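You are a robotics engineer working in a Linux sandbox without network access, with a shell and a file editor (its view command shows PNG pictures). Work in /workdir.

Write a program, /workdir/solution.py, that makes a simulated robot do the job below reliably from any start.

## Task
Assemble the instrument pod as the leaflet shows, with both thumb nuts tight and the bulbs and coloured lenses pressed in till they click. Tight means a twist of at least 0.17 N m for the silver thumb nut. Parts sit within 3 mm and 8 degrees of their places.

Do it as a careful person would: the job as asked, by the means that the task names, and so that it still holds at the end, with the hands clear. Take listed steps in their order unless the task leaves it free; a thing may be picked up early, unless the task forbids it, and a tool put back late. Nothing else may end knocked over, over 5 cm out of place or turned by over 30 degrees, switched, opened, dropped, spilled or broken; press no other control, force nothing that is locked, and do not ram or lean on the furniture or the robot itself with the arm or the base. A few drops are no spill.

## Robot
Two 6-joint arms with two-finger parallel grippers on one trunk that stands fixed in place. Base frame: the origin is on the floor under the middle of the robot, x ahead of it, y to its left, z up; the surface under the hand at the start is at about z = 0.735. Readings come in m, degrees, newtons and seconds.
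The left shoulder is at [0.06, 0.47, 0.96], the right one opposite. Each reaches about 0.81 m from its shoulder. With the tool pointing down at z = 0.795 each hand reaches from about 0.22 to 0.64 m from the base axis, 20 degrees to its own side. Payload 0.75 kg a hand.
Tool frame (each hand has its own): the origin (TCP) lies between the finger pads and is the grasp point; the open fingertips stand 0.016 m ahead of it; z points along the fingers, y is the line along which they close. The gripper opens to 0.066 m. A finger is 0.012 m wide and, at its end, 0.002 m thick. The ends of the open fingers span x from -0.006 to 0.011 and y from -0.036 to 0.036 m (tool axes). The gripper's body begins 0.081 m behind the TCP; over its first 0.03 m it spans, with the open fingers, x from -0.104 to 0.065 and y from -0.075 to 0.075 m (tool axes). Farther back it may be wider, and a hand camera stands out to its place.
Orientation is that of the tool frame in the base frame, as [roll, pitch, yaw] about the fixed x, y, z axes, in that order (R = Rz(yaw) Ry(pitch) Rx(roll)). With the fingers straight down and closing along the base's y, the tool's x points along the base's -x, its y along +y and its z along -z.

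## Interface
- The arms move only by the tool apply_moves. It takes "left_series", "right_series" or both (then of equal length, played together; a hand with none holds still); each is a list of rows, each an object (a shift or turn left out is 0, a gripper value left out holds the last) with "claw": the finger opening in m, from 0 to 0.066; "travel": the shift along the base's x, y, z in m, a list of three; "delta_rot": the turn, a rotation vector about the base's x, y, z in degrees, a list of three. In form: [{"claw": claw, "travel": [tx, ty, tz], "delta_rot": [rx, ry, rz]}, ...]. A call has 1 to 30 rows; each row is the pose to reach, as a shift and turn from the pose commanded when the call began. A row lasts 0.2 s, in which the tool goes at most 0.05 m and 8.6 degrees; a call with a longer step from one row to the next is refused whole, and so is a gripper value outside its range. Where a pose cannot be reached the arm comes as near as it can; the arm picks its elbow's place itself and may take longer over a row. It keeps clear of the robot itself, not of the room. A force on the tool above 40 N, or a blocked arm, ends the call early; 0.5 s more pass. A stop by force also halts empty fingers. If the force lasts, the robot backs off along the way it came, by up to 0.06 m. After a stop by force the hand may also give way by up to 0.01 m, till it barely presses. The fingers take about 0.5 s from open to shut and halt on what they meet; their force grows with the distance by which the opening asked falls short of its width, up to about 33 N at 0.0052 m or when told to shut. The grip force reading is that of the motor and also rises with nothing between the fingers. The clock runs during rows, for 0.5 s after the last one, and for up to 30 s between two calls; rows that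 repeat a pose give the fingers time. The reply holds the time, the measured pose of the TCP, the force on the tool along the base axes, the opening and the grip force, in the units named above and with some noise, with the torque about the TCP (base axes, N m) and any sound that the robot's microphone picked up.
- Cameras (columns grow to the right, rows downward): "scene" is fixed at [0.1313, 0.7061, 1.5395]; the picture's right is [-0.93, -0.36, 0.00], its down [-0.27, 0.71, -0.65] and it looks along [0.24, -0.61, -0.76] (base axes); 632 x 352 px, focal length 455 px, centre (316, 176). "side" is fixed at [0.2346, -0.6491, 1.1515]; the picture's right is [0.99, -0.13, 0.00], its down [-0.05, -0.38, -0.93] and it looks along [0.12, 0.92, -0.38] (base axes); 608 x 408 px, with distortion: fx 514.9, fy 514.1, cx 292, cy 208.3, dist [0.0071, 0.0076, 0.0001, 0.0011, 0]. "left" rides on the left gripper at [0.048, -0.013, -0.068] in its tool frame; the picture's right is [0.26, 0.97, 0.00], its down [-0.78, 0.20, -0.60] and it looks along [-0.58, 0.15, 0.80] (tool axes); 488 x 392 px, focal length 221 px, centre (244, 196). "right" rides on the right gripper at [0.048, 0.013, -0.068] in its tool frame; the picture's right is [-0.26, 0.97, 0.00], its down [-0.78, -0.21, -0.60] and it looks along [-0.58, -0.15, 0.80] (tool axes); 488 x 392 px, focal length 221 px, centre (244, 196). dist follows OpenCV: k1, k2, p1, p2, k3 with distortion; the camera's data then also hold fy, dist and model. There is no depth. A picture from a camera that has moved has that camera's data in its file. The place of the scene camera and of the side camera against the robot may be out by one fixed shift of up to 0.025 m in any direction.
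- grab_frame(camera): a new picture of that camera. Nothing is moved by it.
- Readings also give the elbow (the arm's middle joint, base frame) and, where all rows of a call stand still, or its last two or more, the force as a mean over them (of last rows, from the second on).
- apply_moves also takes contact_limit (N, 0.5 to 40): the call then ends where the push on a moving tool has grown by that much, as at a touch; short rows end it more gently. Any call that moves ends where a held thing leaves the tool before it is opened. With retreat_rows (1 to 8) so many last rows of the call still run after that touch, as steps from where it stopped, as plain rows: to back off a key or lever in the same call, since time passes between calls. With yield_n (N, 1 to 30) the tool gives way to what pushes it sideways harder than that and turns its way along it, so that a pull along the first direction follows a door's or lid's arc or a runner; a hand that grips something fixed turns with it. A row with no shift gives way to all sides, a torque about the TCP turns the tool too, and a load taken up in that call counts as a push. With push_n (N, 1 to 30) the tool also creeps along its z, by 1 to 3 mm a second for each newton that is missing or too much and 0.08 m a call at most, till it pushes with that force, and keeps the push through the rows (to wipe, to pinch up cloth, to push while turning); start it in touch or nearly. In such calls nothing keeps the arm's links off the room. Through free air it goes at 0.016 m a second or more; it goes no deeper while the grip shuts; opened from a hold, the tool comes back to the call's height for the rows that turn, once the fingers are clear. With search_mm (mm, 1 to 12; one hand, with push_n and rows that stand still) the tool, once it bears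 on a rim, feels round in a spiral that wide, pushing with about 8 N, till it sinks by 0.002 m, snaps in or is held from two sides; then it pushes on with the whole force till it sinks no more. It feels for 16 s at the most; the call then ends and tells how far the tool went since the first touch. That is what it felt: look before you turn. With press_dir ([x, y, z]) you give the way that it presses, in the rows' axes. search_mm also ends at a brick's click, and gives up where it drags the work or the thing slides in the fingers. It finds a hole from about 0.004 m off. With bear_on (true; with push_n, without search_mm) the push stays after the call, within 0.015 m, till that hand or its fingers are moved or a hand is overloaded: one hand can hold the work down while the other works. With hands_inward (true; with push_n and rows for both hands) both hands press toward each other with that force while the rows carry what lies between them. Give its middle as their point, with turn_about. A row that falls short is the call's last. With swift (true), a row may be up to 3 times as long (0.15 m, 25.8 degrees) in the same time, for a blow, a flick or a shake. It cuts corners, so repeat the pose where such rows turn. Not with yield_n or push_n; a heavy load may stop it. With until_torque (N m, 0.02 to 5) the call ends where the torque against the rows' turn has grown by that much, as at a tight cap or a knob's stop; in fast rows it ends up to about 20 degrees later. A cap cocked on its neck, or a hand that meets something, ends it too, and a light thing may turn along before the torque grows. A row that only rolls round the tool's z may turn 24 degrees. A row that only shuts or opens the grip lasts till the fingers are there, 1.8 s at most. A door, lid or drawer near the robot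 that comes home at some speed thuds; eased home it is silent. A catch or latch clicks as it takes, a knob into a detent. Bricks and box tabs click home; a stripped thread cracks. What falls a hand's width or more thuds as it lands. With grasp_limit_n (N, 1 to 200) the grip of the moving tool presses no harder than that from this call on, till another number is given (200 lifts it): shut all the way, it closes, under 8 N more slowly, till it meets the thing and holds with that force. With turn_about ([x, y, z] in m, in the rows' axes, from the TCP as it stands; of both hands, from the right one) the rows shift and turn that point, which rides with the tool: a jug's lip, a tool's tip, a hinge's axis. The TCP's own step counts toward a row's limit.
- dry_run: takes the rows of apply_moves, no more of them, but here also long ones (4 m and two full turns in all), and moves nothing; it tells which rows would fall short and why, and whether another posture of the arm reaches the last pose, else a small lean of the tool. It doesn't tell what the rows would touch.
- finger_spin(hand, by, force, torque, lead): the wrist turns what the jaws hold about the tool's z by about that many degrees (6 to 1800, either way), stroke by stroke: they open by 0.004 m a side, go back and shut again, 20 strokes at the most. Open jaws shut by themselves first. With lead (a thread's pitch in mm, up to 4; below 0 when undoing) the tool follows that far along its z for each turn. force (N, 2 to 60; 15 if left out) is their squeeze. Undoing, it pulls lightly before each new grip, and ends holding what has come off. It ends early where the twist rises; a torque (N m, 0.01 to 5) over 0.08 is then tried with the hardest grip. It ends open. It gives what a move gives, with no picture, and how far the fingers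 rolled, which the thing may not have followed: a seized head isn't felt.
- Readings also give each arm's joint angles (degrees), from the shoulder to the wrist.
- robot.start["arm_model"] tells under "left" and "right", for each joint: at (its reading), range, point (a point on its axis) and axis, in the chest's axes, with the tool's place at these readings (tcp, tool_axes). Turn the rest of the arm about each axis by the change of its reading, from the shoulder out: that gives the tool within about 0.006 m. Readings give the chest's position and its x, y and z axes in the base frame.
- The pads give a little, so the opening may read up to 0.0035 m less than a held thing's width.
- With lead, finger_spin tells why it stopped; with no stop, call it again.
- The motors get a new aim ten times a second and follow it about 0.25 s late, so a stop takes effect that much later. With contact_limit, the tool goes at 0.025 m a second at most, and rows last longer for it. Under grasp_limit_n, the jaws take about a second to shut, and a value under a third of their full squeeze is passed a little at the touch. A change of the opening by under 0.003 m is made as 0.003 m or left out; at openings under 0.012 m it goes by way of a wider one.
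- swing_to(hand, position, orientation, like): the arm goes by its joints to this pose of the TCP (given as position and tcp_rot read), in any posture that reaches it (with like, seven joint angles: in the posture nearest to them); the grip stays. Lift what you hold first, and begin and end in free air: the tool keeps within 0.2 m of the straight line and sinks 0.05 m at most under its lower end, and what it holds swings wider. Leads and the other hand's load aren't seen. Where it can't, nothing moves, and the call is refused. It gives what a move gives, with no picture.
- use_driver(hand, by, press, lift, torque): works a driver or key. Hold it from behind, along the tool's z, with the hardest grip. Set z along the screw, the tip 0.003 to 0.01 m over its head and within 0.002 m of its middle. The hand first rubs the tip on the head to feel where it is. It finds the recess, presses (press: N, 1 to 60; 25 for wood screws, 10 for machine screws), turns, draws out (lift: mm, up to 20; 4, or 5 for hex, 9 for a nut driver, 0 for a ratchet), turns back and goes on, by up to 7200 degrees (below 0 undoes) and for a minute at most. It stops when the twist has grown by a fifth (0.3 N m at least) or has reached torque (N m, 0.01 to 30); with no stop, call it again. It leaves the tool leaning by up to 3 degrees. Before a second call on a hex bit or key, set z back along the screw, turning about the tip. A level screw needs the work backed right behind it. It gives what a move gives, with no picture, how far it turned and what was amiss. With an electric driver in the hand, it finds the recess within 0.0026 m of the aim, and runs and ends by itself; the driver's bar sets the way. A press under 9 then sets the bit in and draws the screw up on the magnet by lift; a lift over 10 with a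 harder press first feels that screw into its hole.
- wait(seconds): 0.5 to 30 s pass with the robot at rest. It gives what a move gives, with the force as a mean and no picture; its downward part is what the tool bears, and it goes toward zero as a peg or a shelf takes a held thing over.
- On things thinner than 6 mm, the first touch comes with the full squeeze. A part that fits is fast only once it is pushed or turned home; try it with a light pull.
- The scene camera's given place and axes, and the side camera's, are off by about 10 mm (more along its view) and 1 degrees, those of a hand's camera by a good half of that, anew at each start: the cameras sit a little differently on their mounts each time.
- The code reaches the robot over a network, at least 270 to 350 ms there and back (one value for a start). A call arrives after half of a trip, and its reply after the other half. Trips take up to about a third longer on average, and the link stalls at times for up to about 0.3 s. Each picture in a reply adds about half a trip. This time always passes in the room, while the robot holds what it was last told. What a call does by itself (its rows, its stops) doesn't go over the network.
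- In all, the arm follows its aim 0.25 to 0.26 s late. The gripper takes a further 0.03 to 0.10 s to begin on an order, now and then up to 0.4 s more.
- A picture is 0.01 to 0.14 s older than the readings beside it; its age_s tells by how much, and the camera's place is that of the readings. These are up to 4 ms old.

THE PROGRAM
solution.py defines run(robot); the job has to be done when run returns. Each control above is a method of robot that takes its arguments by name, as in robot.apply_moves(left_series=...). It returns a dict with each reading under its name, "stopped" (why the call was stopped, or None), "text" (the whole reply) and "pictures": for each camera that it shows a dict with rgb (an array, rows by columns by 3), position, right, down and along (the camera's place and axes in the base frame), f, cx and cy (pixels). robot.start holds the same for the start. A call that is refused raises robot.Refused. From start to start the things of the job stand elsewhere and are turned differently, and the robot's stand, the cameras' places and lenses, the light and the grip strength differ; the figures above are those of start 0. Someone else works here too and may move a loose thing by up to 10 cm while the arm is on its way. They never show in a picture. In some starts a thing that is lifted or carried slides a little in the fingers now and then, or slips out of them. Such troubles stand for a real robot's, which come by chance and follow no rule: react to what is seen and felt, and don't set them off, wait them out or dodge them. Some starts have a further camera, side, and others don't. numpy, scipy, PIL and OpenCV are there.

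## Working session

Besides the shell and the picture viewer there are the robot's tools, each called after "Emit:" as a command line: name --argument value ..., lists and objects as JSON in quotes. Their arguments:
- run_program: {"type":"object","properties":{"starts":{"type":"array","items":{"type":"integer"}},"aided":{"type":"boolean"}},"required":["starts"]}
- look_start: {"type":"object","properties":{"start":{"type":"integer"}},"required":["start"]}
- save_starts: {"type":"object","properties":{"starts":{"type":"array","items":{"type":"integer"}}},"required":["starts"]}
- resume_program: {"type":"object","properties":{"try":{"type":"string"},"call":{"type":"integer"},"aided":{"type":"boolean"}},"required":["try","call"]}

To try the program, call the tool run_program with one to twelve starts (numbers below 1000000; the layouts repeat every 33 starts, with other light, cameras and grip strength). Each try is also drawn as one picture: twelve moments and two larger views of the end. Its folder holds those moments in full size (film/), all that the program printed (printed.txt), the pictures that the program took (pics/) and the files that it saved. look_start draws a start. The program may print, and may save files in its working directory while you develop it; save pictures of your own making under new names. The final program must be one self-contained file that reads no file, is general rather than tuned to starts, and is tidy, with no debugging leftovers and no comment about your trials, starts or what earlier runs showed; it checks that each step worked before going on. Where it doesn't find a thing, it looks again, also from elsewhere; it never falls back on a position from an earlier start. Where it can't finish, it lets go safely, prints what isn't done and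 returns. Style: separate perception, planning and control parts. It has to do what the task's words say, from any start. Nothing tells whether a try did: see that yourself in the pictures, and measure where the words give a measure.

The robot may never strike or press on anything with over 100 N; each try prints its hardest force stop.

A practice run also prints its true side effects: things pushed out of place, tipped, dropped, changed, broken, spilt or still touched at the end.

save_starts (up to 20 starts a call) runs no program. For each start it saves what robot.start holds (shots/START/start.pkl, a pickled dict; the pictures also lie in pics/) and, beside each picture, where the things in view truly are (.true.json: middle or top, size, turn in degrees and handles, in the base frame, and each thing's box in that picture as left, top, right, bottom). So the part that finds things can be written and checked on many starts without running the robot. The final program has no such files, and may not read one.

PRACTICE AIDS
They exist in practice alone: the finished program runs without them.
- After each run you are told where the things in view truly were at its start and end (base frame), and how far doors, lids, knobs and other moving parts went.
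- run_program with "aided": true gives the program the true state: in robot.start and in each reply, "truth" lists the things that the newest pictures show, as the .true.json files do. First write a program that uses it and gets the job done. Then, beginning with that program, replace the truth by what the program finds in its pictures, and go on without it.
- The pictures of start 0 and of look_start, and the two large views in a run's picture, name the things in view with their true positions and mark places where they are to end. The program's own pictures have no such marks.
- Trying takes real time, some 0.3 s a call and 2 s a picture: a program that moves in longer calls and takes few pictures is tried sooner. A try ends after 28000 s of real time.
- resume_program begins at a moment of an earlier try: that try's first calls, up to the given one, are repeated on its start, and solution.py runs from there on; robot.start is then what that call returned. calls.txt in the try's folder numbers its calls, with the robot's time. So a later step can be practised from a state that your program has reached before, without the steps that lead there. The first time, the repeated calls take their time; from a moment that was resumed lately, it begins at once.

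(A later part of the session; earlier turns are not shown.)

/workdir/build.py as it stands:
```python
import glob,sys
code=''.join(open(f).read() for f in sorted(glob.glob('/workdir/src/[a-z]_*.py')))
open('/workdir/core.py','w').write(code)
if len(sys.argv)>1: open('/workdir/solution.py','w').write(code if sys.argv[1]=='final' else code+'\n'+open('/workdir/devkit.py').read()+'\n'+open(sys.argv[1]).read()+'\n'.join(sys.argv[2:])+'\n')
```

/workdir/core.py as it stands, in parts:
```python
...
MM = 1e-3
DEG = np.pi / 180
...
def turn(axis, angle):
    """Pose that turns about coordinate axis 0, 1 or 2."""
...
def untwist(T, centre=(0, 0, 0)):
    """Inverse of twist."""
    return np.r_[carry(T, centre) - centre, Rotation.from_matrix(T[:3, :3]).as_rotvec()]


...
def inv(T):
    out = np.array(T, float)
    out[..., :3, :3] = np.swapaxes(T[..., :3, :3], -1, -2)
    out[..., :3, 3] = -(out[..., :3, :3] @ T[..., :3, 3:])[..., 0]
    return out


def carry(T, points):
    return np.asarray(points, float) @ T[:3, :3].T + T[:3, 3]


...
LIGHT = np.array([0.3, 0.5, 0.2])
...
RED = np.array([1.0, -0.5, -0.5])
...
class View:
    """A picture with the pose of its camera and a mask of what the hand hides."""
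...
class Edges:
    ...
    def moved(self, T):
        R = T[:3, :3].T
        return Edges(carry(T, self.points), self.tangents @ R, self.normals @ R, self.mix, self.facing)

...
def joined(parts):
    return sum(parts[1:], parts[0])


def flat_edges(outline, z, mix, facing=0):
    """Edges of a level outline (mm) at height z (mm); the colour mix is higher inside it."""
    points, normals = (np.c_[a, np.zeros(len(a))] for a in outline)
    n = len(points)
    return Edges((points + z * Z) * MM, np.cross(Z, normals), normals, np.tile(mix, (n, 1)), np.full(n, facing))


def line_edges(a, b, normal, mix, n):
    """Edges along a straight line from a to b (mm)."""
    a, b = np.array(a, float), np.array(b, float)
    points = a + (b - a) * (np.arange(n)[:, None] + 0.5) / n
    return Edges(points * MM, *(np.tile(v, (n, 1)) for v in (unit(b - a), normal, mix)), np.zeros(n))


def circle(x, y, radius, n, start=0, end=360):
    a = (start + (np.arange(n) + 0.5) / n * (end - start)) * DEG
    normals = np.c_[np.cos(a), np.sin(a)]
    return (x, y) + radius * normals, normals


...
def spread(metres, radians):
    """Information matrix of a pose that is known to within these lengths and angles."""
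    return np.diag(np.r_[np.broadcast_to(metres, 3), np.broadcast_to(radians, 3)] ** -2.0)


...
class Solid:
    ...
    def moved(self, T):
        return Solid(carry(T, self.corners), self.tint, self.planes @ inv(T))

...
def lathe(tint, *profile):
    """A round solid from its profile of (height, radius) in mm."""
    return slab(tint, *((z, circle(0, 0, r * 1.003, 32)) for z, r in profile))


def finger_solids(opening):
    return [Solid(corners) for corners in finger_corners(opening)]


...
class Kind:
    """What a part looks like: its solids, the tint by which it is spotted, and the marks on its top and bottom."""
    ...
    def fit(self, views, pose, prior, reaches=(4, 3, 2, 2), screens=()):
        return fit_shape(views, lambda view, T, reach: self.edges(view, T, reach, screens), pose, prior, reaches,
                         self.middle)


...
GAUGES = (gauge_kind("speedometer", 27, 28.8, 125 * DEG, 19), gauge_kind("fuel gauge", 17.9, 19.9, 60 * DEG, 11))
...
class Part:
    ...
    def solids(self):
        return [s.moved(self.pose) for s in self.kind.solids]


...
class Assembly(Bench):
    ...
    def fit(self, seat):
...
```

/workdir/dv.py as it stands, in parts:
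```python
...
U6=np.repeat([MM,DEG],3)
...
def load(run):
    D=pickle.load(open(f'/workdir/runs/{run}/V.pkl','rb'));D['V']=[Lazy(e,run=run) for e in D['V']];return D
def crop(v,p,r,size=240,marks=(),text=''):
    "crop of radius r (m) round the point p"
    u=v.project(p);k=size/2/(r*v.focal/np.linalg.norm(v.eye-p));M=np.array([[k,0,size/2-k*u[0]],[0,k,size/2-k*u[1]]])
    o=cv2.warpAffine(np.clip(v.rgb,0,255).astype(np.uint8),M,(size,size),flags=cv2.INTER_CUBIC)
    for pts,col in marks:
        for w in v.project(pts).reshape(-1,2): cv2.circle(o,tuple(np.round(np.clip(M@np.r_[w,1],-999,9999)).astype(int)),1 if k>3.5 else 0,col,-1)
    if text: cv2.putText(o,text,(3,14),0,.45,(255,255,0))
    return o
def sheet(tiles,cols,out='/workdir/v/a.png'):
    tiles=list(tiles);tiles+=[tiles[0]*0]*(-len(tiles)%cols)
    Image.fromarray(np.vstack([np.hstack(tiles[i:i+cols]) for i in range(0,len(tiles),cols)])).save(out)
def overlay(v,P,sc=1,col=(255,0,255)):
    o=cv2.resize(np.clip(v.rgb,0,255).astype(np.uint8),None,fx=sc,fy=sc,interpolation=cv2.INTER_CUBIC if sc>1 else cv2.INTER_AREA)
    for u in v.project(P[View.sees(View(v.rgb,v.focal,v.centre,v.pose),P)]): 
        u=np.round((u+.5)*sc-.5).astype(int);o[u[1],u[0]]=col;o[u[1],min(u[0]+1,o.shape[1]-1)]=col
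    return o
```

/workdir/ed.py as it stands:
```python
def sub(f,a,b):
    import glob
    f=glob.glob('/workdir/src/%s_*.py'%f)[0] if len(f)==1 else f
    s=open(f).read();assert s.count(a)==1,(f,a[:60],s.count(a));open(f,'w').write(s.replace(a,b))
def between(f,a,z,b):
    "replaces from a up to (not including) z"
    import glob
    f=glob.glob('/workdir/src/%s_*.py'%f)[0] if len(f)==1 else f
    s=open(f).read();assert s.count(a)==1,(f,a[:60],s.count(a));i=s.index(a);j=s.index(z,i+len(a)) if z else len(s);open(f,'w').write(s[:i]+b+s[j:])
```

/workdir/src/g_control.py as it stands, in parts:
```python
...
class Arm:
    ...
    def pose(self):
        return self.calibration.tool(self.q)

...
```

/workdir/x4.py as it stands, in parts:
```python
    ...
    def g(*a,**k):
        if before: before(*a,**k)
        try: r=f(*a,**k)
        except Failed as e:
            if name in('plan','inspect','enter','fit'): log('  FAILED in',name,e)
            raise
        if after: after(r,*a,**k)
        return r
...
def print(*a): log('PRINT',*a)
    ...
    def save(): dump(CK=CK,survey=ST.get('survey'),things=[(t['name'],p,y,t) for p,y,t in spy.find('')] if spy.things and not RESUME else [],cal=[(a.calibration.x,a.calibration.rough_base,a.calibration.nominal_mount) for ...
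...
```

```bash
cd /workdir && cut -c1-170 runs/017_start4/log.txt | sed -n 126,400p | awk '/roll/{printf "%s ", $0; next} /truth nut/{sub(/^.*truth/,"");print;next} {print}' | sed -n 1,62p; echo ------; cut -c1-170 runs/017_start1/log.txt | grep -v -E "settle|push|pick score" | sed -n 6,75p
```

```text
 nut [-0 96 56] t1 y31; pod [2 -4] 1
[265 456s]   roll 0..80 q 79.4 z 67.3 tz 0.04 f [-2 1 0] w 23.6  nut [-0 96 56] t2 y-49; pod [2 -4] 1
[267 460s]   roll 80..160 q 159.5 z 67.3 tz 0.09 f [-4 3 0] w 23.6  nut [-0 95 56] t2 y-128; pod [2 -4] 1
[269 462s]   push 0 [1.1 -0.9 0.2 -0.3 -0.3 -0.0] [4 -3 -1]
[275 477s]   settle [0.3 -0.7 -0.0 -0.1 -0.0 0.1]
[277 482s]   roll -160..-80 q -80.7 z 61.0 tz 0.12 f [-2 -0 1] w 23.6  nut [-0 95 49] t0 y149; pod [2 -3] 1
[279 486s]   roll -80..0 q -0.4 z 60.7 tz 0.04 f [4 -4 4] w 23.6  nut [-0 95 49] t0 y69; pod [2 -3] 1
[281 490s]   roll 0..80 q 79.2 z 60.4 tz 0.13 f [4 -4 2] w 23.6  nut [-1 95 49] t0 y-9; pod [1 -3] 0
[283 494s]   roll 80..160 q 159.5 z 60.1 tz 0.07 f [-2 2 0] w 23.6  nut [1 95 49] t0 y-89; pod [0 -3] 0
[285 496s]   push 0 [-0.3 0.4 0.1 0.1 0.1 -0.1] [-0 1 -0]
[290 509s]   settle [0.5 -0.8 1.0 -0.2 -0.3 -0.1]
[292 515s]   roll -160..-80 q -80.3 z 61.2 tz 0.05 f [5 -4 3] w 23.6  nut [-1 95 48] t0 y-168; pod [1 -3] -1
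[294 520s]   roll -80..0 q -0.8 z 60.9 tz 0.13 f [1 -1 -0] w 23.6  nut [-1 95 48] t0 y113; pod [0 -3] -1
[296 523s]   roll 0..80 q 79.3 z 60.6 tz 0.08 f [2 -3 1] w 23.6  nut [1 95 48] t0 y31; pod [0 -3] 0
[298 527s]   roll 80..160 q 159.6 z 60.6 tz 0.08 f [3 -3 4] w 23.6  nut [1 95 48] t0 y-49; pod [0 -2] 0
[300 528s]   push 0 [-0.4 0.5 0.1 0.1 0.1 -0.1] [-4 3 1]
[305 542s]   settle [0.6 -0.7 -0.6 -0.1 0.0 0.0]
[307 548s]   roll -160..-80 q -80.6 z 58.4 tz 0.08 f [3 -2 2] w 23.4  nut [1 95 48] t0 y-129; pod [-1 -1] 0
[309 553s]   roll -80..0 q -0.3 z 58.2 tz 0.08 f [2 -2 0] w 23.4  nut [-1 95 47] t0 y152; pod [-1 -1] -1
[311 558s]   roll 0..80 q 79.6 z 58.0 tz 0.14 f [2 -2 2] w 23.4  nut [0 95 47] t0 y72; pod [-2 -1] -1
[313 561s]   roll 80..160 q 159.6 z 57.7 tz 0.1 f [2 -2 3] w 23.4  nut [0 95 47] t0 y-8; pod [-2 0] -1
[315 563s]   push 0 [-0.6 0.6 0.1 0.1 0.1 -0.1] [-4 2 -0]
[320 576s]   settle [0.4 -0.4 0.3 -0.1 -0.1 0.1]
[322 582s]   roll -160..-80 q -80.8 z 58.9 tz 0.14 f [-2 0 0] w 23.4  nut [-1 95 47] t0 y-87; pod [-2 0] -1
[324 586s]   roll -80..0 q -0.7 z 58.6 tz 0.13 f [-2 2 1] w 23.4  nut [0 95 47] t0 y-167; pod [-3 1] -1
[326 590s]   roll 0..80 q 79.4 z 58.3 tz 0.09 f [2 -3 2] w 23.4  nut [0 95 46] t0 y113; pod [-3 1] -1
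[328 593s]   roll 80..160 q 159.6 z 58.1 tz 0.07 f [-1 2 1] w 23.4  nut [-0 95 46] t0 y34; pod [-3 1] -2
[330 595s]   push 0 [-0.5 0.5 0.0 0.1 0.2 -0.1] [-3 4 -1]
[335 608s]   settle [0.3 -0.5 0.1 -0.0 0.1 -0.3]
[337 614s]   roll -160..-80 q -80.7 z 58.1 tz 0.08 f [-3 2 0] w 23.6  nut [-0 95 46] t0 y-45; pod [-4 2] -2
[339 617s]   roll -80..0 q -0.5 z 57.9 tz 0.13 f [-0 0 1] w 23.6  nut [-0 94 46] t0 y-125; pod [-4 3] -2
[341 621s]   roll 0..80 q 79.5 z 57.8 tz 0.13 f [-3 1 -0] w 23.6  nut [1 94 45] t0 y155; pod [-5 3] -2
[343 624s]   roll 80..160 q 159.5 z 57.3 tz 0.12 f [-3 1 -0] w 23.6  nut [1 95 45] t0 y76; pod [-5 3] -2
[345 626s]   push 0 [0.1 -0.0 0.1 0.0 -0.0 -0.1] [2 -2 0]
[352 642s]   settle [0.7 0.6 0.2 0.1 -0.1 -0.1]
[354 649s]   roll -160..-80 q -80.5 z 57.2 tz 0.09 f [-2 2 -0] w 23.8  nut [1 95 45] t0 y-4; pod [-5 3] -2
[356 652s]   roll -80..0 q -0.5 z 57.1 tz 0.15 f [-1 1 -0] w 23.8  nut [1 95 45] t0 y-84; pod [-5 4] -2
[358 656s]   roll 0..80 q 79.2 z 56.9 tz 0.14 f [-3 3 -1] w 23.8  nut [-1 95 45] t0 y-162; pod [-5 4] -3
[360 659s]   roll 80..160 q 159.5 z 56.6 tz 0.15 f [1 -0 1] w 23.8  nut [0 95 44] t0 y118; pod [-5 3] -3
[362 661s]   push 0 [-0.6 0.4 0.2 0.1 0.2 -0.2] [-3 3 -0]
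[367 674s]   settle [-0.4 -0.4 0.8 0.2 0.0 -0.0]
[369 681s]   roll -160..-80 q -80.6 z 57.1 tz 0.16 f [-0 0 1] w 23.8  nut [0 95 44] t0 y38; pod [-5 3] -3
[371 684s]   roll -80..0 q -0.5 z 56.8 tz 0.1 f [1 -1 0] w 23.8  nut [0 95 44] t0 y-41; pod [-6 4] -3
[373 688s]   roll 0..80 q 79.4 z 56.6 tz 0.13 f [-3 3 -0] w 23.8  nut [-1 95 44] t0 y-121; pod [-6 4] -4
[375 692s]   roll 80..160 q 159.1 z 56.4 tz 0.2 f [-2 1 0] w 23.8  nut [-1 96 44] t0 y-129; pod [-92 72] -74
[377 694s]   push 0 [-0.5 0.4 0.2 0.2 0.2 -0.2] [-4 4 -0]
[382 708s]   settle [-0.3 -0.1 -0.1 -0.1 -0.1 -0.2]
[384 711s]   push 12 [0.2 -0.1 -0.4 -0.0 -0.0 0.0] [1 -1 9]
[385 712s]   roll -160..-157 q -157.7 z 55.9 tz 0.28 f [0 -1 9] w 23.8  nut [-1 96 44] t0 y-131; pod [-93 73] -74
[387 714s]   roll -157..-154 q -154.6 z 55.6 tz 0.28 f [-0 0 8] w 23.8  nut [-0 95 44] t0 y-132; pod [-94 77] -76
[389 715s]   roll -154..-151 q -151.4 z 55.6 tz 0.27 f [1 -2 8] w 23.8  nut [0 94 44] t0 y-133; pod [-94 79] -77
[391 717s]   roll -151..-148 q -148.2 z 55.3 tz 0.25 f [1 -1 7] w 23.8  nut [0 95 44] t0 y-134; pod [-95 82] -79
[393 718s]   roll -148..-145 q -145.3 z 55.3 tz 0.26 f [0 1 9] w 23.9  nut [-0 95 44] t0 y-134; pod [-96 85] -81
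[395 720s]   roll -145..-142 q -142.8 z 55.0 tz 0.29 f [2 -2 11] w 23.8  nut [1 95 44] t0 y-134; pod [-96 86] -81
[397 721s]   roll -142..-139 q -139.6 z 54.8 tz 0.23 f [2 -2 10] w 23.8  nut [0 95 44] t0 y-134; pod [-97 87] -82
[399 723s]   roll -139..-136 q -136.3 z 54.7 tz 0.23 f [1 -1 6] w 23.8  nut [0 95 44] t0 y-134; pod [-97 87] -82
[401 724s]   roll -136..-133 q -133.4 z 54.5 tz 0.22 f [0 -2 6] w 23.6  nut [0 95 44] t0 y-134; pod [-97 87] -82
[403 726s]   roll -133..-130 q -130.3 z 54.3 tz 0.22 f [1 -2 8] w 23.6  nut [-1 96 44] t0 y-134; pod [-98 89] -84
[405 728s]   roll -130..-127 q -127.6 z 54.3 tz 0.27 f [-0 0 7] w 23.6  nut [1 95 44] t0 y-134; pod [-99 94] -86
[407 729s]   roll -127..-124 q -124.7 z 54.1 tz 0.29 f [-1 -0 11] w 23.6  nut [0 95 44] t0 y-135; pod [-99 97] -88
[409 731s]   roll -125..-125 q -124.4 z 54.1 tz 0.02 f [-2 2 8] w 23.6  nut [0 95 44] t0 y-135; pod [-99 97] -88
[411 733s]   push 0 [-0.7 0.4 0.3 0.1 0.1 0.0] [-4 3 -0]
------
[54 67s] SEAT speedometer (0, 45, 3)
[59 95s]   inspect speedometer left [-54 345 8] 0.85/t0 0.85/t0 0.80/t0u 0.50/t91 0.49/t89 views 2
[59 95s] PICK speedometer left final -15/-15 cost 0.1 open 66/66
[68 109s]   held 0.90/104 [-0.3 0.1 0.2 0.4 -0.5 -0.1] open 55.4
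[70 112s]   held 0.88/98 [-0.8 0.1 3.0 -0.6 0.1 -0.3] open 55.4
[73 118s]    > swing_to stopped (left hand): the held thing left the tool; the commanded pose is now the measured one stopped (left hand): the held thing left the tool; t
[73 118s]   FAILED in fit the left arm was stopped on its way: stopped (left hand): the held thing left the tool; the commanded pose is now the measured one
[73 118s] PRINT Trying again: the left arm was stopped on its way: stopped (left hand): the held thing left the tool; the commanded pose is now the measured one
[73 118s] SEAT speedometer (0, 45, 3)
[81 130s]   inspect speedometer left [6 47 33] 0.59/t94 0.58/t93 0.58/t93 0.56/t94 0.49/t92 views 3
[81 130s]   FAILED in plan no way was found to bring the speedometer to its place
[81 130s]   FAILED in fit no way was found to bring the speedometer to its place
[81 130s] GAVE UP 3 no way was found to bring the speedometer to its place
[81 130s] CK 4
[81 130s] SEAT fuel gauge (0, -53, 3)
[85 137s]   inspect fuel gauge left [133 230 18] 0.89/t1 0.89/t1 0.84/t1u 0.84/t1u 0.84/t1u views 2
[85 137s] PICK fuel gauge left final 31/30 cost 0.6 open 52/52
[92 148s]   held 0.65/94 [-0.6 0.6 0.8 -0.2 0.8 -0.7] open 37.6
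[94 152s]   held 0.63/91 [0.0 -0.0 -0.2 -0.0 -0.4 -0.4] open 37.6
[98 157s]   pod 0.95/114 [-0.1 -0.7 -0.3 0.0 0.0 0.1]
[101 160s]   held 0.67/97 [0.1 0.1 0.2 0.1 -0.1 0.6] open 37.6
[101 160s]   pod 0.82/109 [0.2 -0.3 -0.4 -0.1 -0.4 0.2]
[104 167s]   height 0.6
[105 167s]   truth gauge [2 -52 22] t1 y1; pod [0 1] 0
[110 174s]   pod 0.78/197 [-0.7 2.0 -1.1 0.1 -0.2 -0.0]
[110 174s]   confirm score 0.77 [0.2 0.4 -0.9 -0.2 0.2 -1.8]
[110 174s]   truth gauge [2 -52 21] t0 y1; pod [0 1] 0
[110 174s] CK 5
[110 174s] SEAT fascia (0, 0, 17.3)
[118 186s]   inspect fascia right [118 -1 15] 0.68/t0 0.68/t0 0.65/t0 0.65/t0 0.63/t0u views 3
[118 186s] PICK fascia right final -15/-15 cost 0.3 open 32/32
[126 199s]   held 0.52/105 [0.4 0.4 0.0 0.2 -0.3 -0.0] open 21.1
[128 202s]   held 0.52/105 [-0.1 -0.1 0.5 0.4 0.3 0.0] open 21.1
[132 207s]   pod 0.94/159 [2.0 2.3 1.0 0.2 -0.1 -0.0]
[135 211s]   held 0.48/97 [-0.2 -0.0 0.1 0.1 0.3 0.1] open 21.1
[139 220s]   height 16.8
[140 220s]   truth fascia [4 6 49] t0 y0; pod [0 2] 0
[142 223s]   held 0.53/107 [-0.3 0.1 -0.2 -0.5 -1.2 -0.0] open 21.1
[146 232s]   height 17.0
[147 232s]   truth fascia [3 6 49] t1 y1; pod [1 2] 0
[149 234s]   held 0.54/108 [-0.0 0.1 -0.2 -0.4 -0.5 -0.0] open 21.1
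[154 245s]   height 16.1
[155 245s]   truth fascia [1 1 48] t1 y0; pod [5 7] 0
[157 247s]   held 0.52/106 [0.0 0.1 -0.1 -0.4 0.1 -0.0] open 21.1
[162 258s]   height 16.6
[163 258s]   truth fascia [-2 0 49] t2 y-1; pod [5 7] 1
[165 261s]   held 0.51/102 [0.2 0.1 -0.3 -0.5 0.7 0.2] open 21.1
[170 271s]   height 13.8
[171 271s]   truth fascia [-1 0 46] t2 y-1; pod [5 7] 1
[173 274s]   held 0.53/105 [0.1 0.3 -0.3 -2.0 0.2 -0.4] open 21.3
[177 283s]   height 14.5
[178 283s]   truth fascia [-1 0 46] t3 y-1; pod [5 5] 1
[180 285s]   held 0.56/111 [0.2 0.1 0.2 -0.4 1.0 -0.1] open 21.5
[185 296s]   height 14.5
[186 296s]   truth fascia [-1 1 46] t2 y-1; pod [6 6] 1
[188 299s]   held 0.54/108 [-0.0 0.0 0.2 -0.1 0.1 -0.1] open 21.5
[191 306s]   height 14.5
[192 306s]   truth fascia [-2 -1 46] t3 y-2; pod [5 6] 2
[194 308s]   held 0.57/114 [0.1 0.0 0.2 -0.1 0.5 -0.0] open 21.5
[199 319s]   height 8.5
[200 319s]   truth fascia [1 -1 41] t5 y-1; pod [4 6] 1
[202 322s]   held 0.41/83 [0.3 -0.3 -1.4 2.5 -0.2 0.6] open 21.1
[205 329s]   height 16.9
[206 329s]   truth fascia [-2 1 49] t2 y0; pod [5 8] 1
[206 329s]   FAILED in enter the fascia would not go into its place
[212 341s]   FAILED in fit the fascia would not go into its place
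[212 341s] PRINT Trying again: the fascia would not go into its place
[212 341s] SEAT fascia (0, 0, 17.3)
[217 348s]   inspect fascia right [119 -2 15] 0.89/t0 0.89/t0 0.84/t0u 0.84/t0u 0.28/t0 views 2
[217 348s] PICK fascia right final -15/-15 cost 0.3 open 32/32
```

```bash
cd /workdir
sed -n 76,200p <(cut -c1-170 runs/017_start1/log.txt | grep -v -E "settle|push|pick score") | head -14; cat > a.py <<'E'
from dv import *
T=[]
for run,calls in(('017_start4',(66,73,95,97,105,139)),('017_start1',(68,70,92,101))):
    D=load(run)
    for e in D['V']:
        if e['call'] in calls: T.append(crop(e['v'],e['marks'][0].mean(0),(36 if 'speed' in e['held'][0] else 27)*MM,250,[(e['marks'][0],(255,0,255))],str(e['call'])))
sheet(T,5)
E
python3 a.py
```

```text
[226 361s]   held 0.52/104 [0.1 -1.3 -0.1 0.1 -0.5 -0.1] open 21.1
[228 364s]   held 0.52/106 [-0.2 -0.3 0.8 0.5 0.7 0.1] open 21.1
[231 368s]    > swing_to stopped (right hand): the held thing left the tool; the commanded pose is now the measured one heard: thud | stopped (right hand): the held thing
[231 368s]   FAILED in fit the right arm was stopped on its way: stopped (right hand): the held thing left the tool; the commanded pose is now the measured one
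[231 368s] GAVE UP 5 the right arm was stopped on its way: stopped (right hand): the held thing left the tool; the commanded pose is now the measured one
[232 370s]    > swing_to None heard: thud
[233 372s] END cpu 33 fitted 1
```

View /workdir/v/a.png

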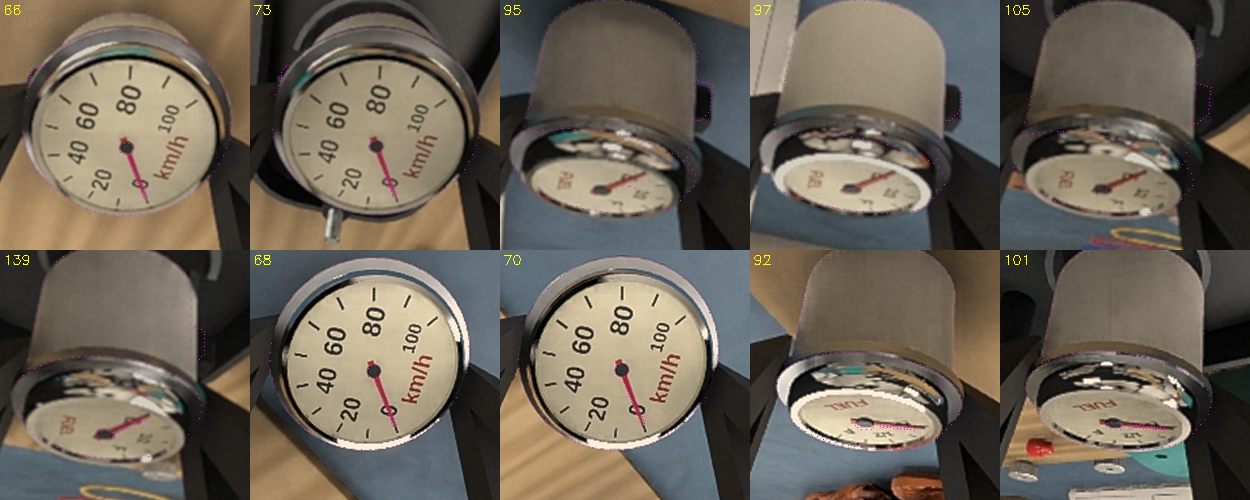

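```bash
cd /workdir && cat > a.py <<'E'
from dv import *
D=load('017_start1')
for i in range(226,231):
    k,kw,r=D['calls'][i]
    if k!='grab_frame': print(i+1,k,r['right_position'],r['right_joint angles'])
T=[]
for run,c0,calls in(('017_start4',95,(97,)),('017_start1',92,(94,))):
    D=load(run);e0=[e for e in D['V'] if e['call']==c0][0]
    for e in D['V']:
        if e['call'] in calls:
            P=e['tool']@e0['held'][1];K=GAUGES[1]
            body=Kind('b','pale',[K.solids[0],K.solids[2]],flat_edges(circle(0,0,1.9,10),34.5,-LIGHT))
            P=body.fit([e['v']],P,spread(1*MM,1.5*DEG),screens=[K.solids[1].moved(P)]).pose
            C=lambda z,r:carry(P,np.c_[circle(0,0,r,70)[0],np.full(70,z)]*MM)
            T.append(crop(e['v'],carry(P,[0,0,.024]),25*MM,600,[(C(0,17.9),(255,0,255)),(C(28.8,19.9),(255,0,255)),(C(26,19.9),(0,255,255)),(C(33.8,16.8),(255,0,0)),(C(33.8,14),(0,255,0)),(C(34.5,1.9),(255,255,0))]))
sheet(T,2)
E
python3 a.py
```

```text
227 apply_moves [0.4774, -0.039, 0.855] [48.6, 49.9, 0.0, 51.3, -8.9, 68.2, -127.6]
229 swing_to [0.3565, -0.0326, 0.8526] [59.9, 36.0, 0.0, 77.8, -12.5, 58.6, -113.8]
231 swing_to [0.2409, -0.0766, 0.9722] [70.8, 12.0, 0.0, 92.3, -12.6, 70.3, -105.1]
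```

View /workdir/v/a.png

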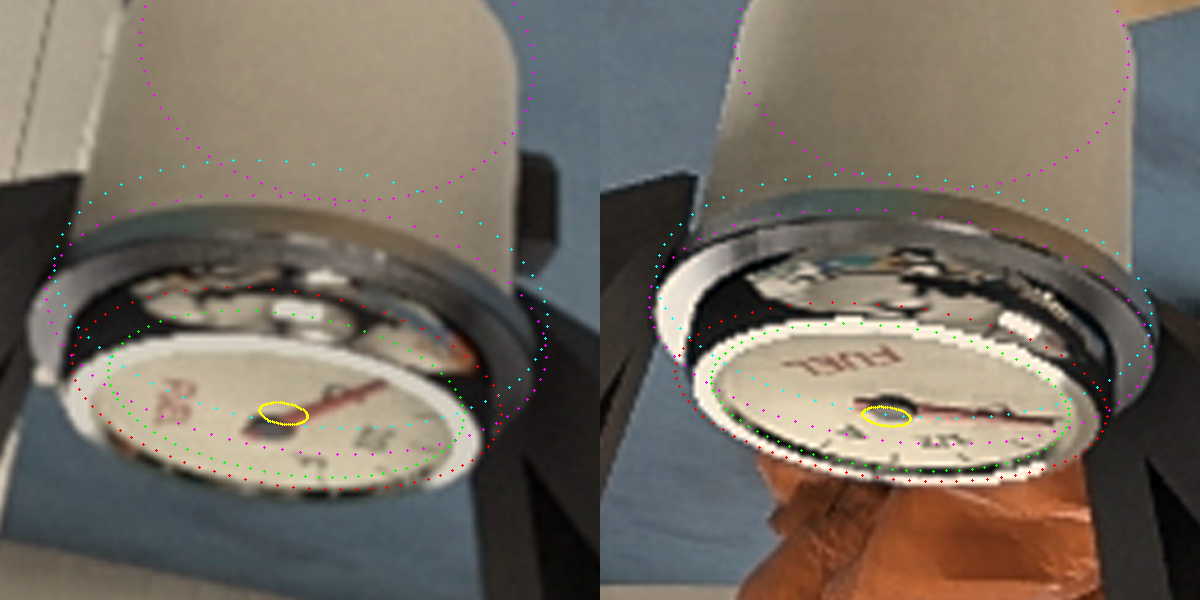

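```bash
cd /workdir && cat > a.py <<'E'
from dv import *
def mk(g,body,fl,z0,z1,ring,top,dial):
    angle,length=g.needle
    needle=joined([line_edges((3,.6*s,dial),(length,.6*s,dial),s*Y,RED,length) for s in(1,-1)])
    return Kind('g','pale',[lathe('grey',(0,body),(z0,body)),lathe('pale',(z0,fl),(z1,fl)),lathe('pale',(z1,ring),(top,ring)),g.solids[2]],needle.moved(turn(2,angle))+flat_edges(circle(0,0,1.9,10),dial+.5,-LIGHT),needle=g.needle)
S={0:[],1:[]}
for run in('017_start4','017_start1'):
    D=load(run);last=None
    for e in D['V']:
        if e['held'] and e['held'][0] in('speedometer','fuel gauge') and e['by'].startswith(('pick','enter')):
            if last!=e['held'][0]: P=e['held'][1];last=e['held'][0]
            if len([1 for x in S[last!='speedometer'] if x[3]==run])<4: S[int(last!='speedometer')].append((View(e['v'].rgb,e['v'].focal,e['v'].centre,inv(e['tool'])@e['pose']),P,finger_solids(e['opening']),run))
for k,x in((0,[27,28.8,27,29,25.4,34,33.5]),(1,[17.9,19.9,27,29,16.4,34,33.5])):
    x=np.array(x,float)
    def ev(x):
        K=mk(GAUGES[k],*x);fs=[K.fit([v],P,spread(2*MM,2*DEG),(7,5,4,3,2,2),f) for v,P,f,_ in S[k]];return np.mean([f.share for f in fs]),fs
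    b,fs=ev(x);print(k,b)
    for step in(.6,.3):
        for j in range(1,7):
            for d in(step,-step):
                y=x.copy();y[j]+=d;c,f=ev(y)
                if c>b+.004: x,b,fs=y,c,f;break
    print(x,b)
    for f,(v,P,_,_) in zip(fs,S[k]): print('  %.2f'%f.share,untwist(f.pose@inv(P),carry(P,GAUGES[k].middle))/U6)
D=load('017_start1');e=[e for e in D['V'] if e['call']==135][0]
Image.fromarray(overlay(e['v'],e['marks'][0],3)[:800,:]).save('v/a.png')
E
python3 a.py
```

```text
0 0.782739053324665
[27.  28.8 27.  29.3 25.4 34.  33.5] 0.8006846270628983
  0.82 [ 0.42 -0.48  0.21  0.08  0.04  2.01]
  0.66 [-0.83  0.22  1.96 -2.43 -3.7   2.39]
  0.79 [ 0.6  -0.54 -0.16  0.24  0.05  2.01]
  0.86 [-0.21  0.12 -0.09  0.56 -0.39 -0.02]
  0.87 [-1.09  0.25  2.99 -0.12 -0.45 -0.24]
1 0.5794917270861009
[17.9 20.2 26.1 29.6 16.1 33.4 33.5] 0.6537710637216662
  0.72 [-1.52 -0.94 -0.46  0.31  3.88 -2.82]
  0.71 [-1.53 -0.98 -0.52  0.56  3.74 -2.81]
  0.60 [-1.39 -1.09 -0.52  1.39  3.53 -1.75]
  0.64 [-1.4  -1.08 -0.48  0.69  3.25 -3.23]
  0.60 [-0.69  0.73  1.3   1.78  2.23  2.38]
  0.64 [-0.62  0.65  0.74  1.2   1.67  1.43]
  0.65 [-0.57  0.77  1.06  1.54  2.18  2.08]
```

View /workdir/v/a.png

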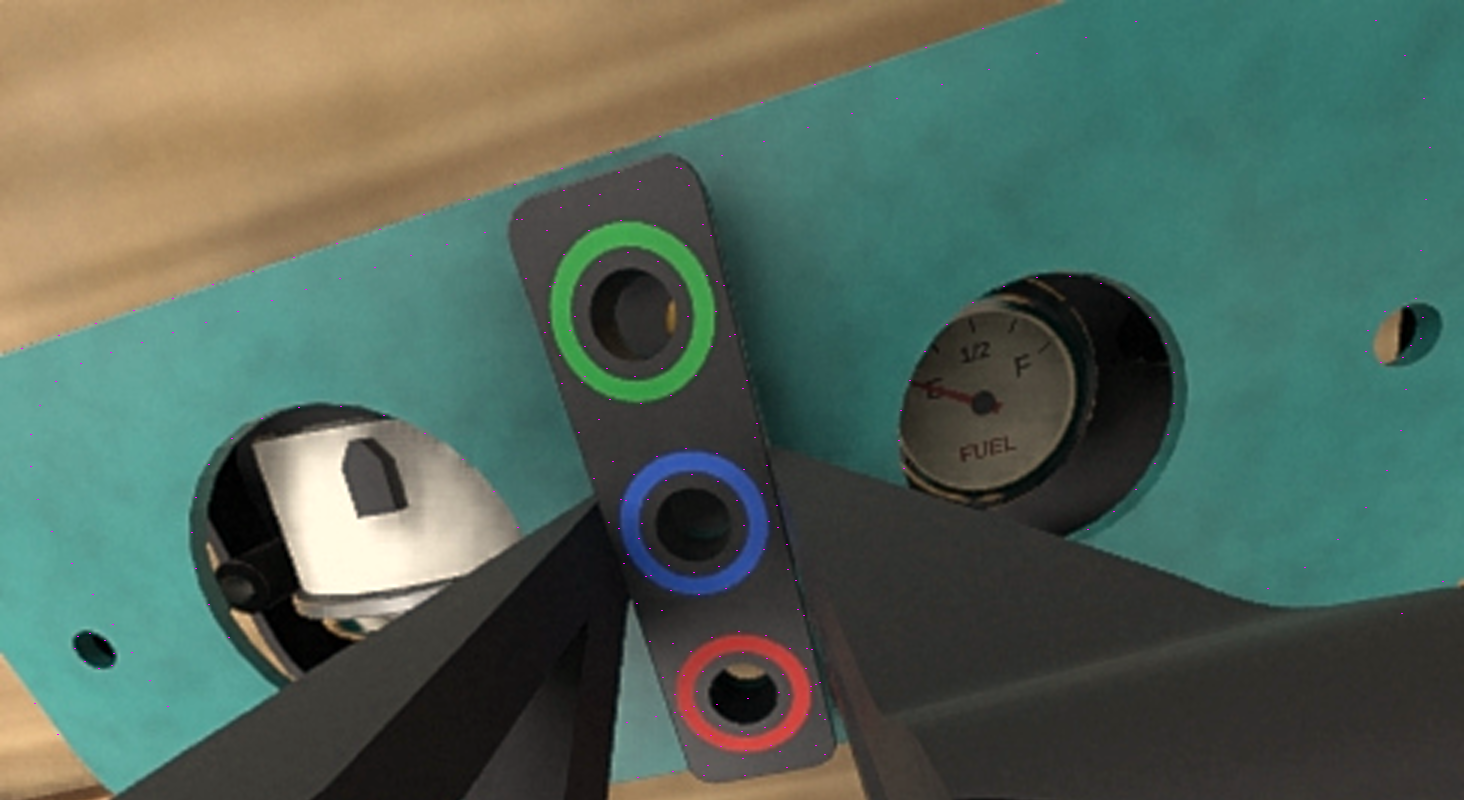

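```bash
cd /workdir && wc -l src/*.py x4.py devkit.py dv.py ed.py build.py && ls runs
```

```text
   180 src/a_geometry.py
   175 src/b_edges.py
   104 src/c_shapes.py
   238 src/d_calibration.py
   426 src/e_parts.py
   326 src/f_planning.py
   224 src/g_control.py
   384 src/h_task.py
    88 x4.py
    39 devkit.py
    29 dv.py
     9 ed.py
     4 build.py
  2226 total
003_start0
004_start1
004_start13
004_start4
005_start0
006_start2
006_start5
006_start7
006_start9
007_start9
008_start0
009_start10
009_start13
009_start14
009_start17
009_start20
009_start25
009_start26
009_start3
009_start7
009_start8
010_start0
010_start1
010_start4
011_start1
012_start1
012_start4
013_start4
014_start4
015_start4
016_start1
016_start4
017_start1
017_start4
```

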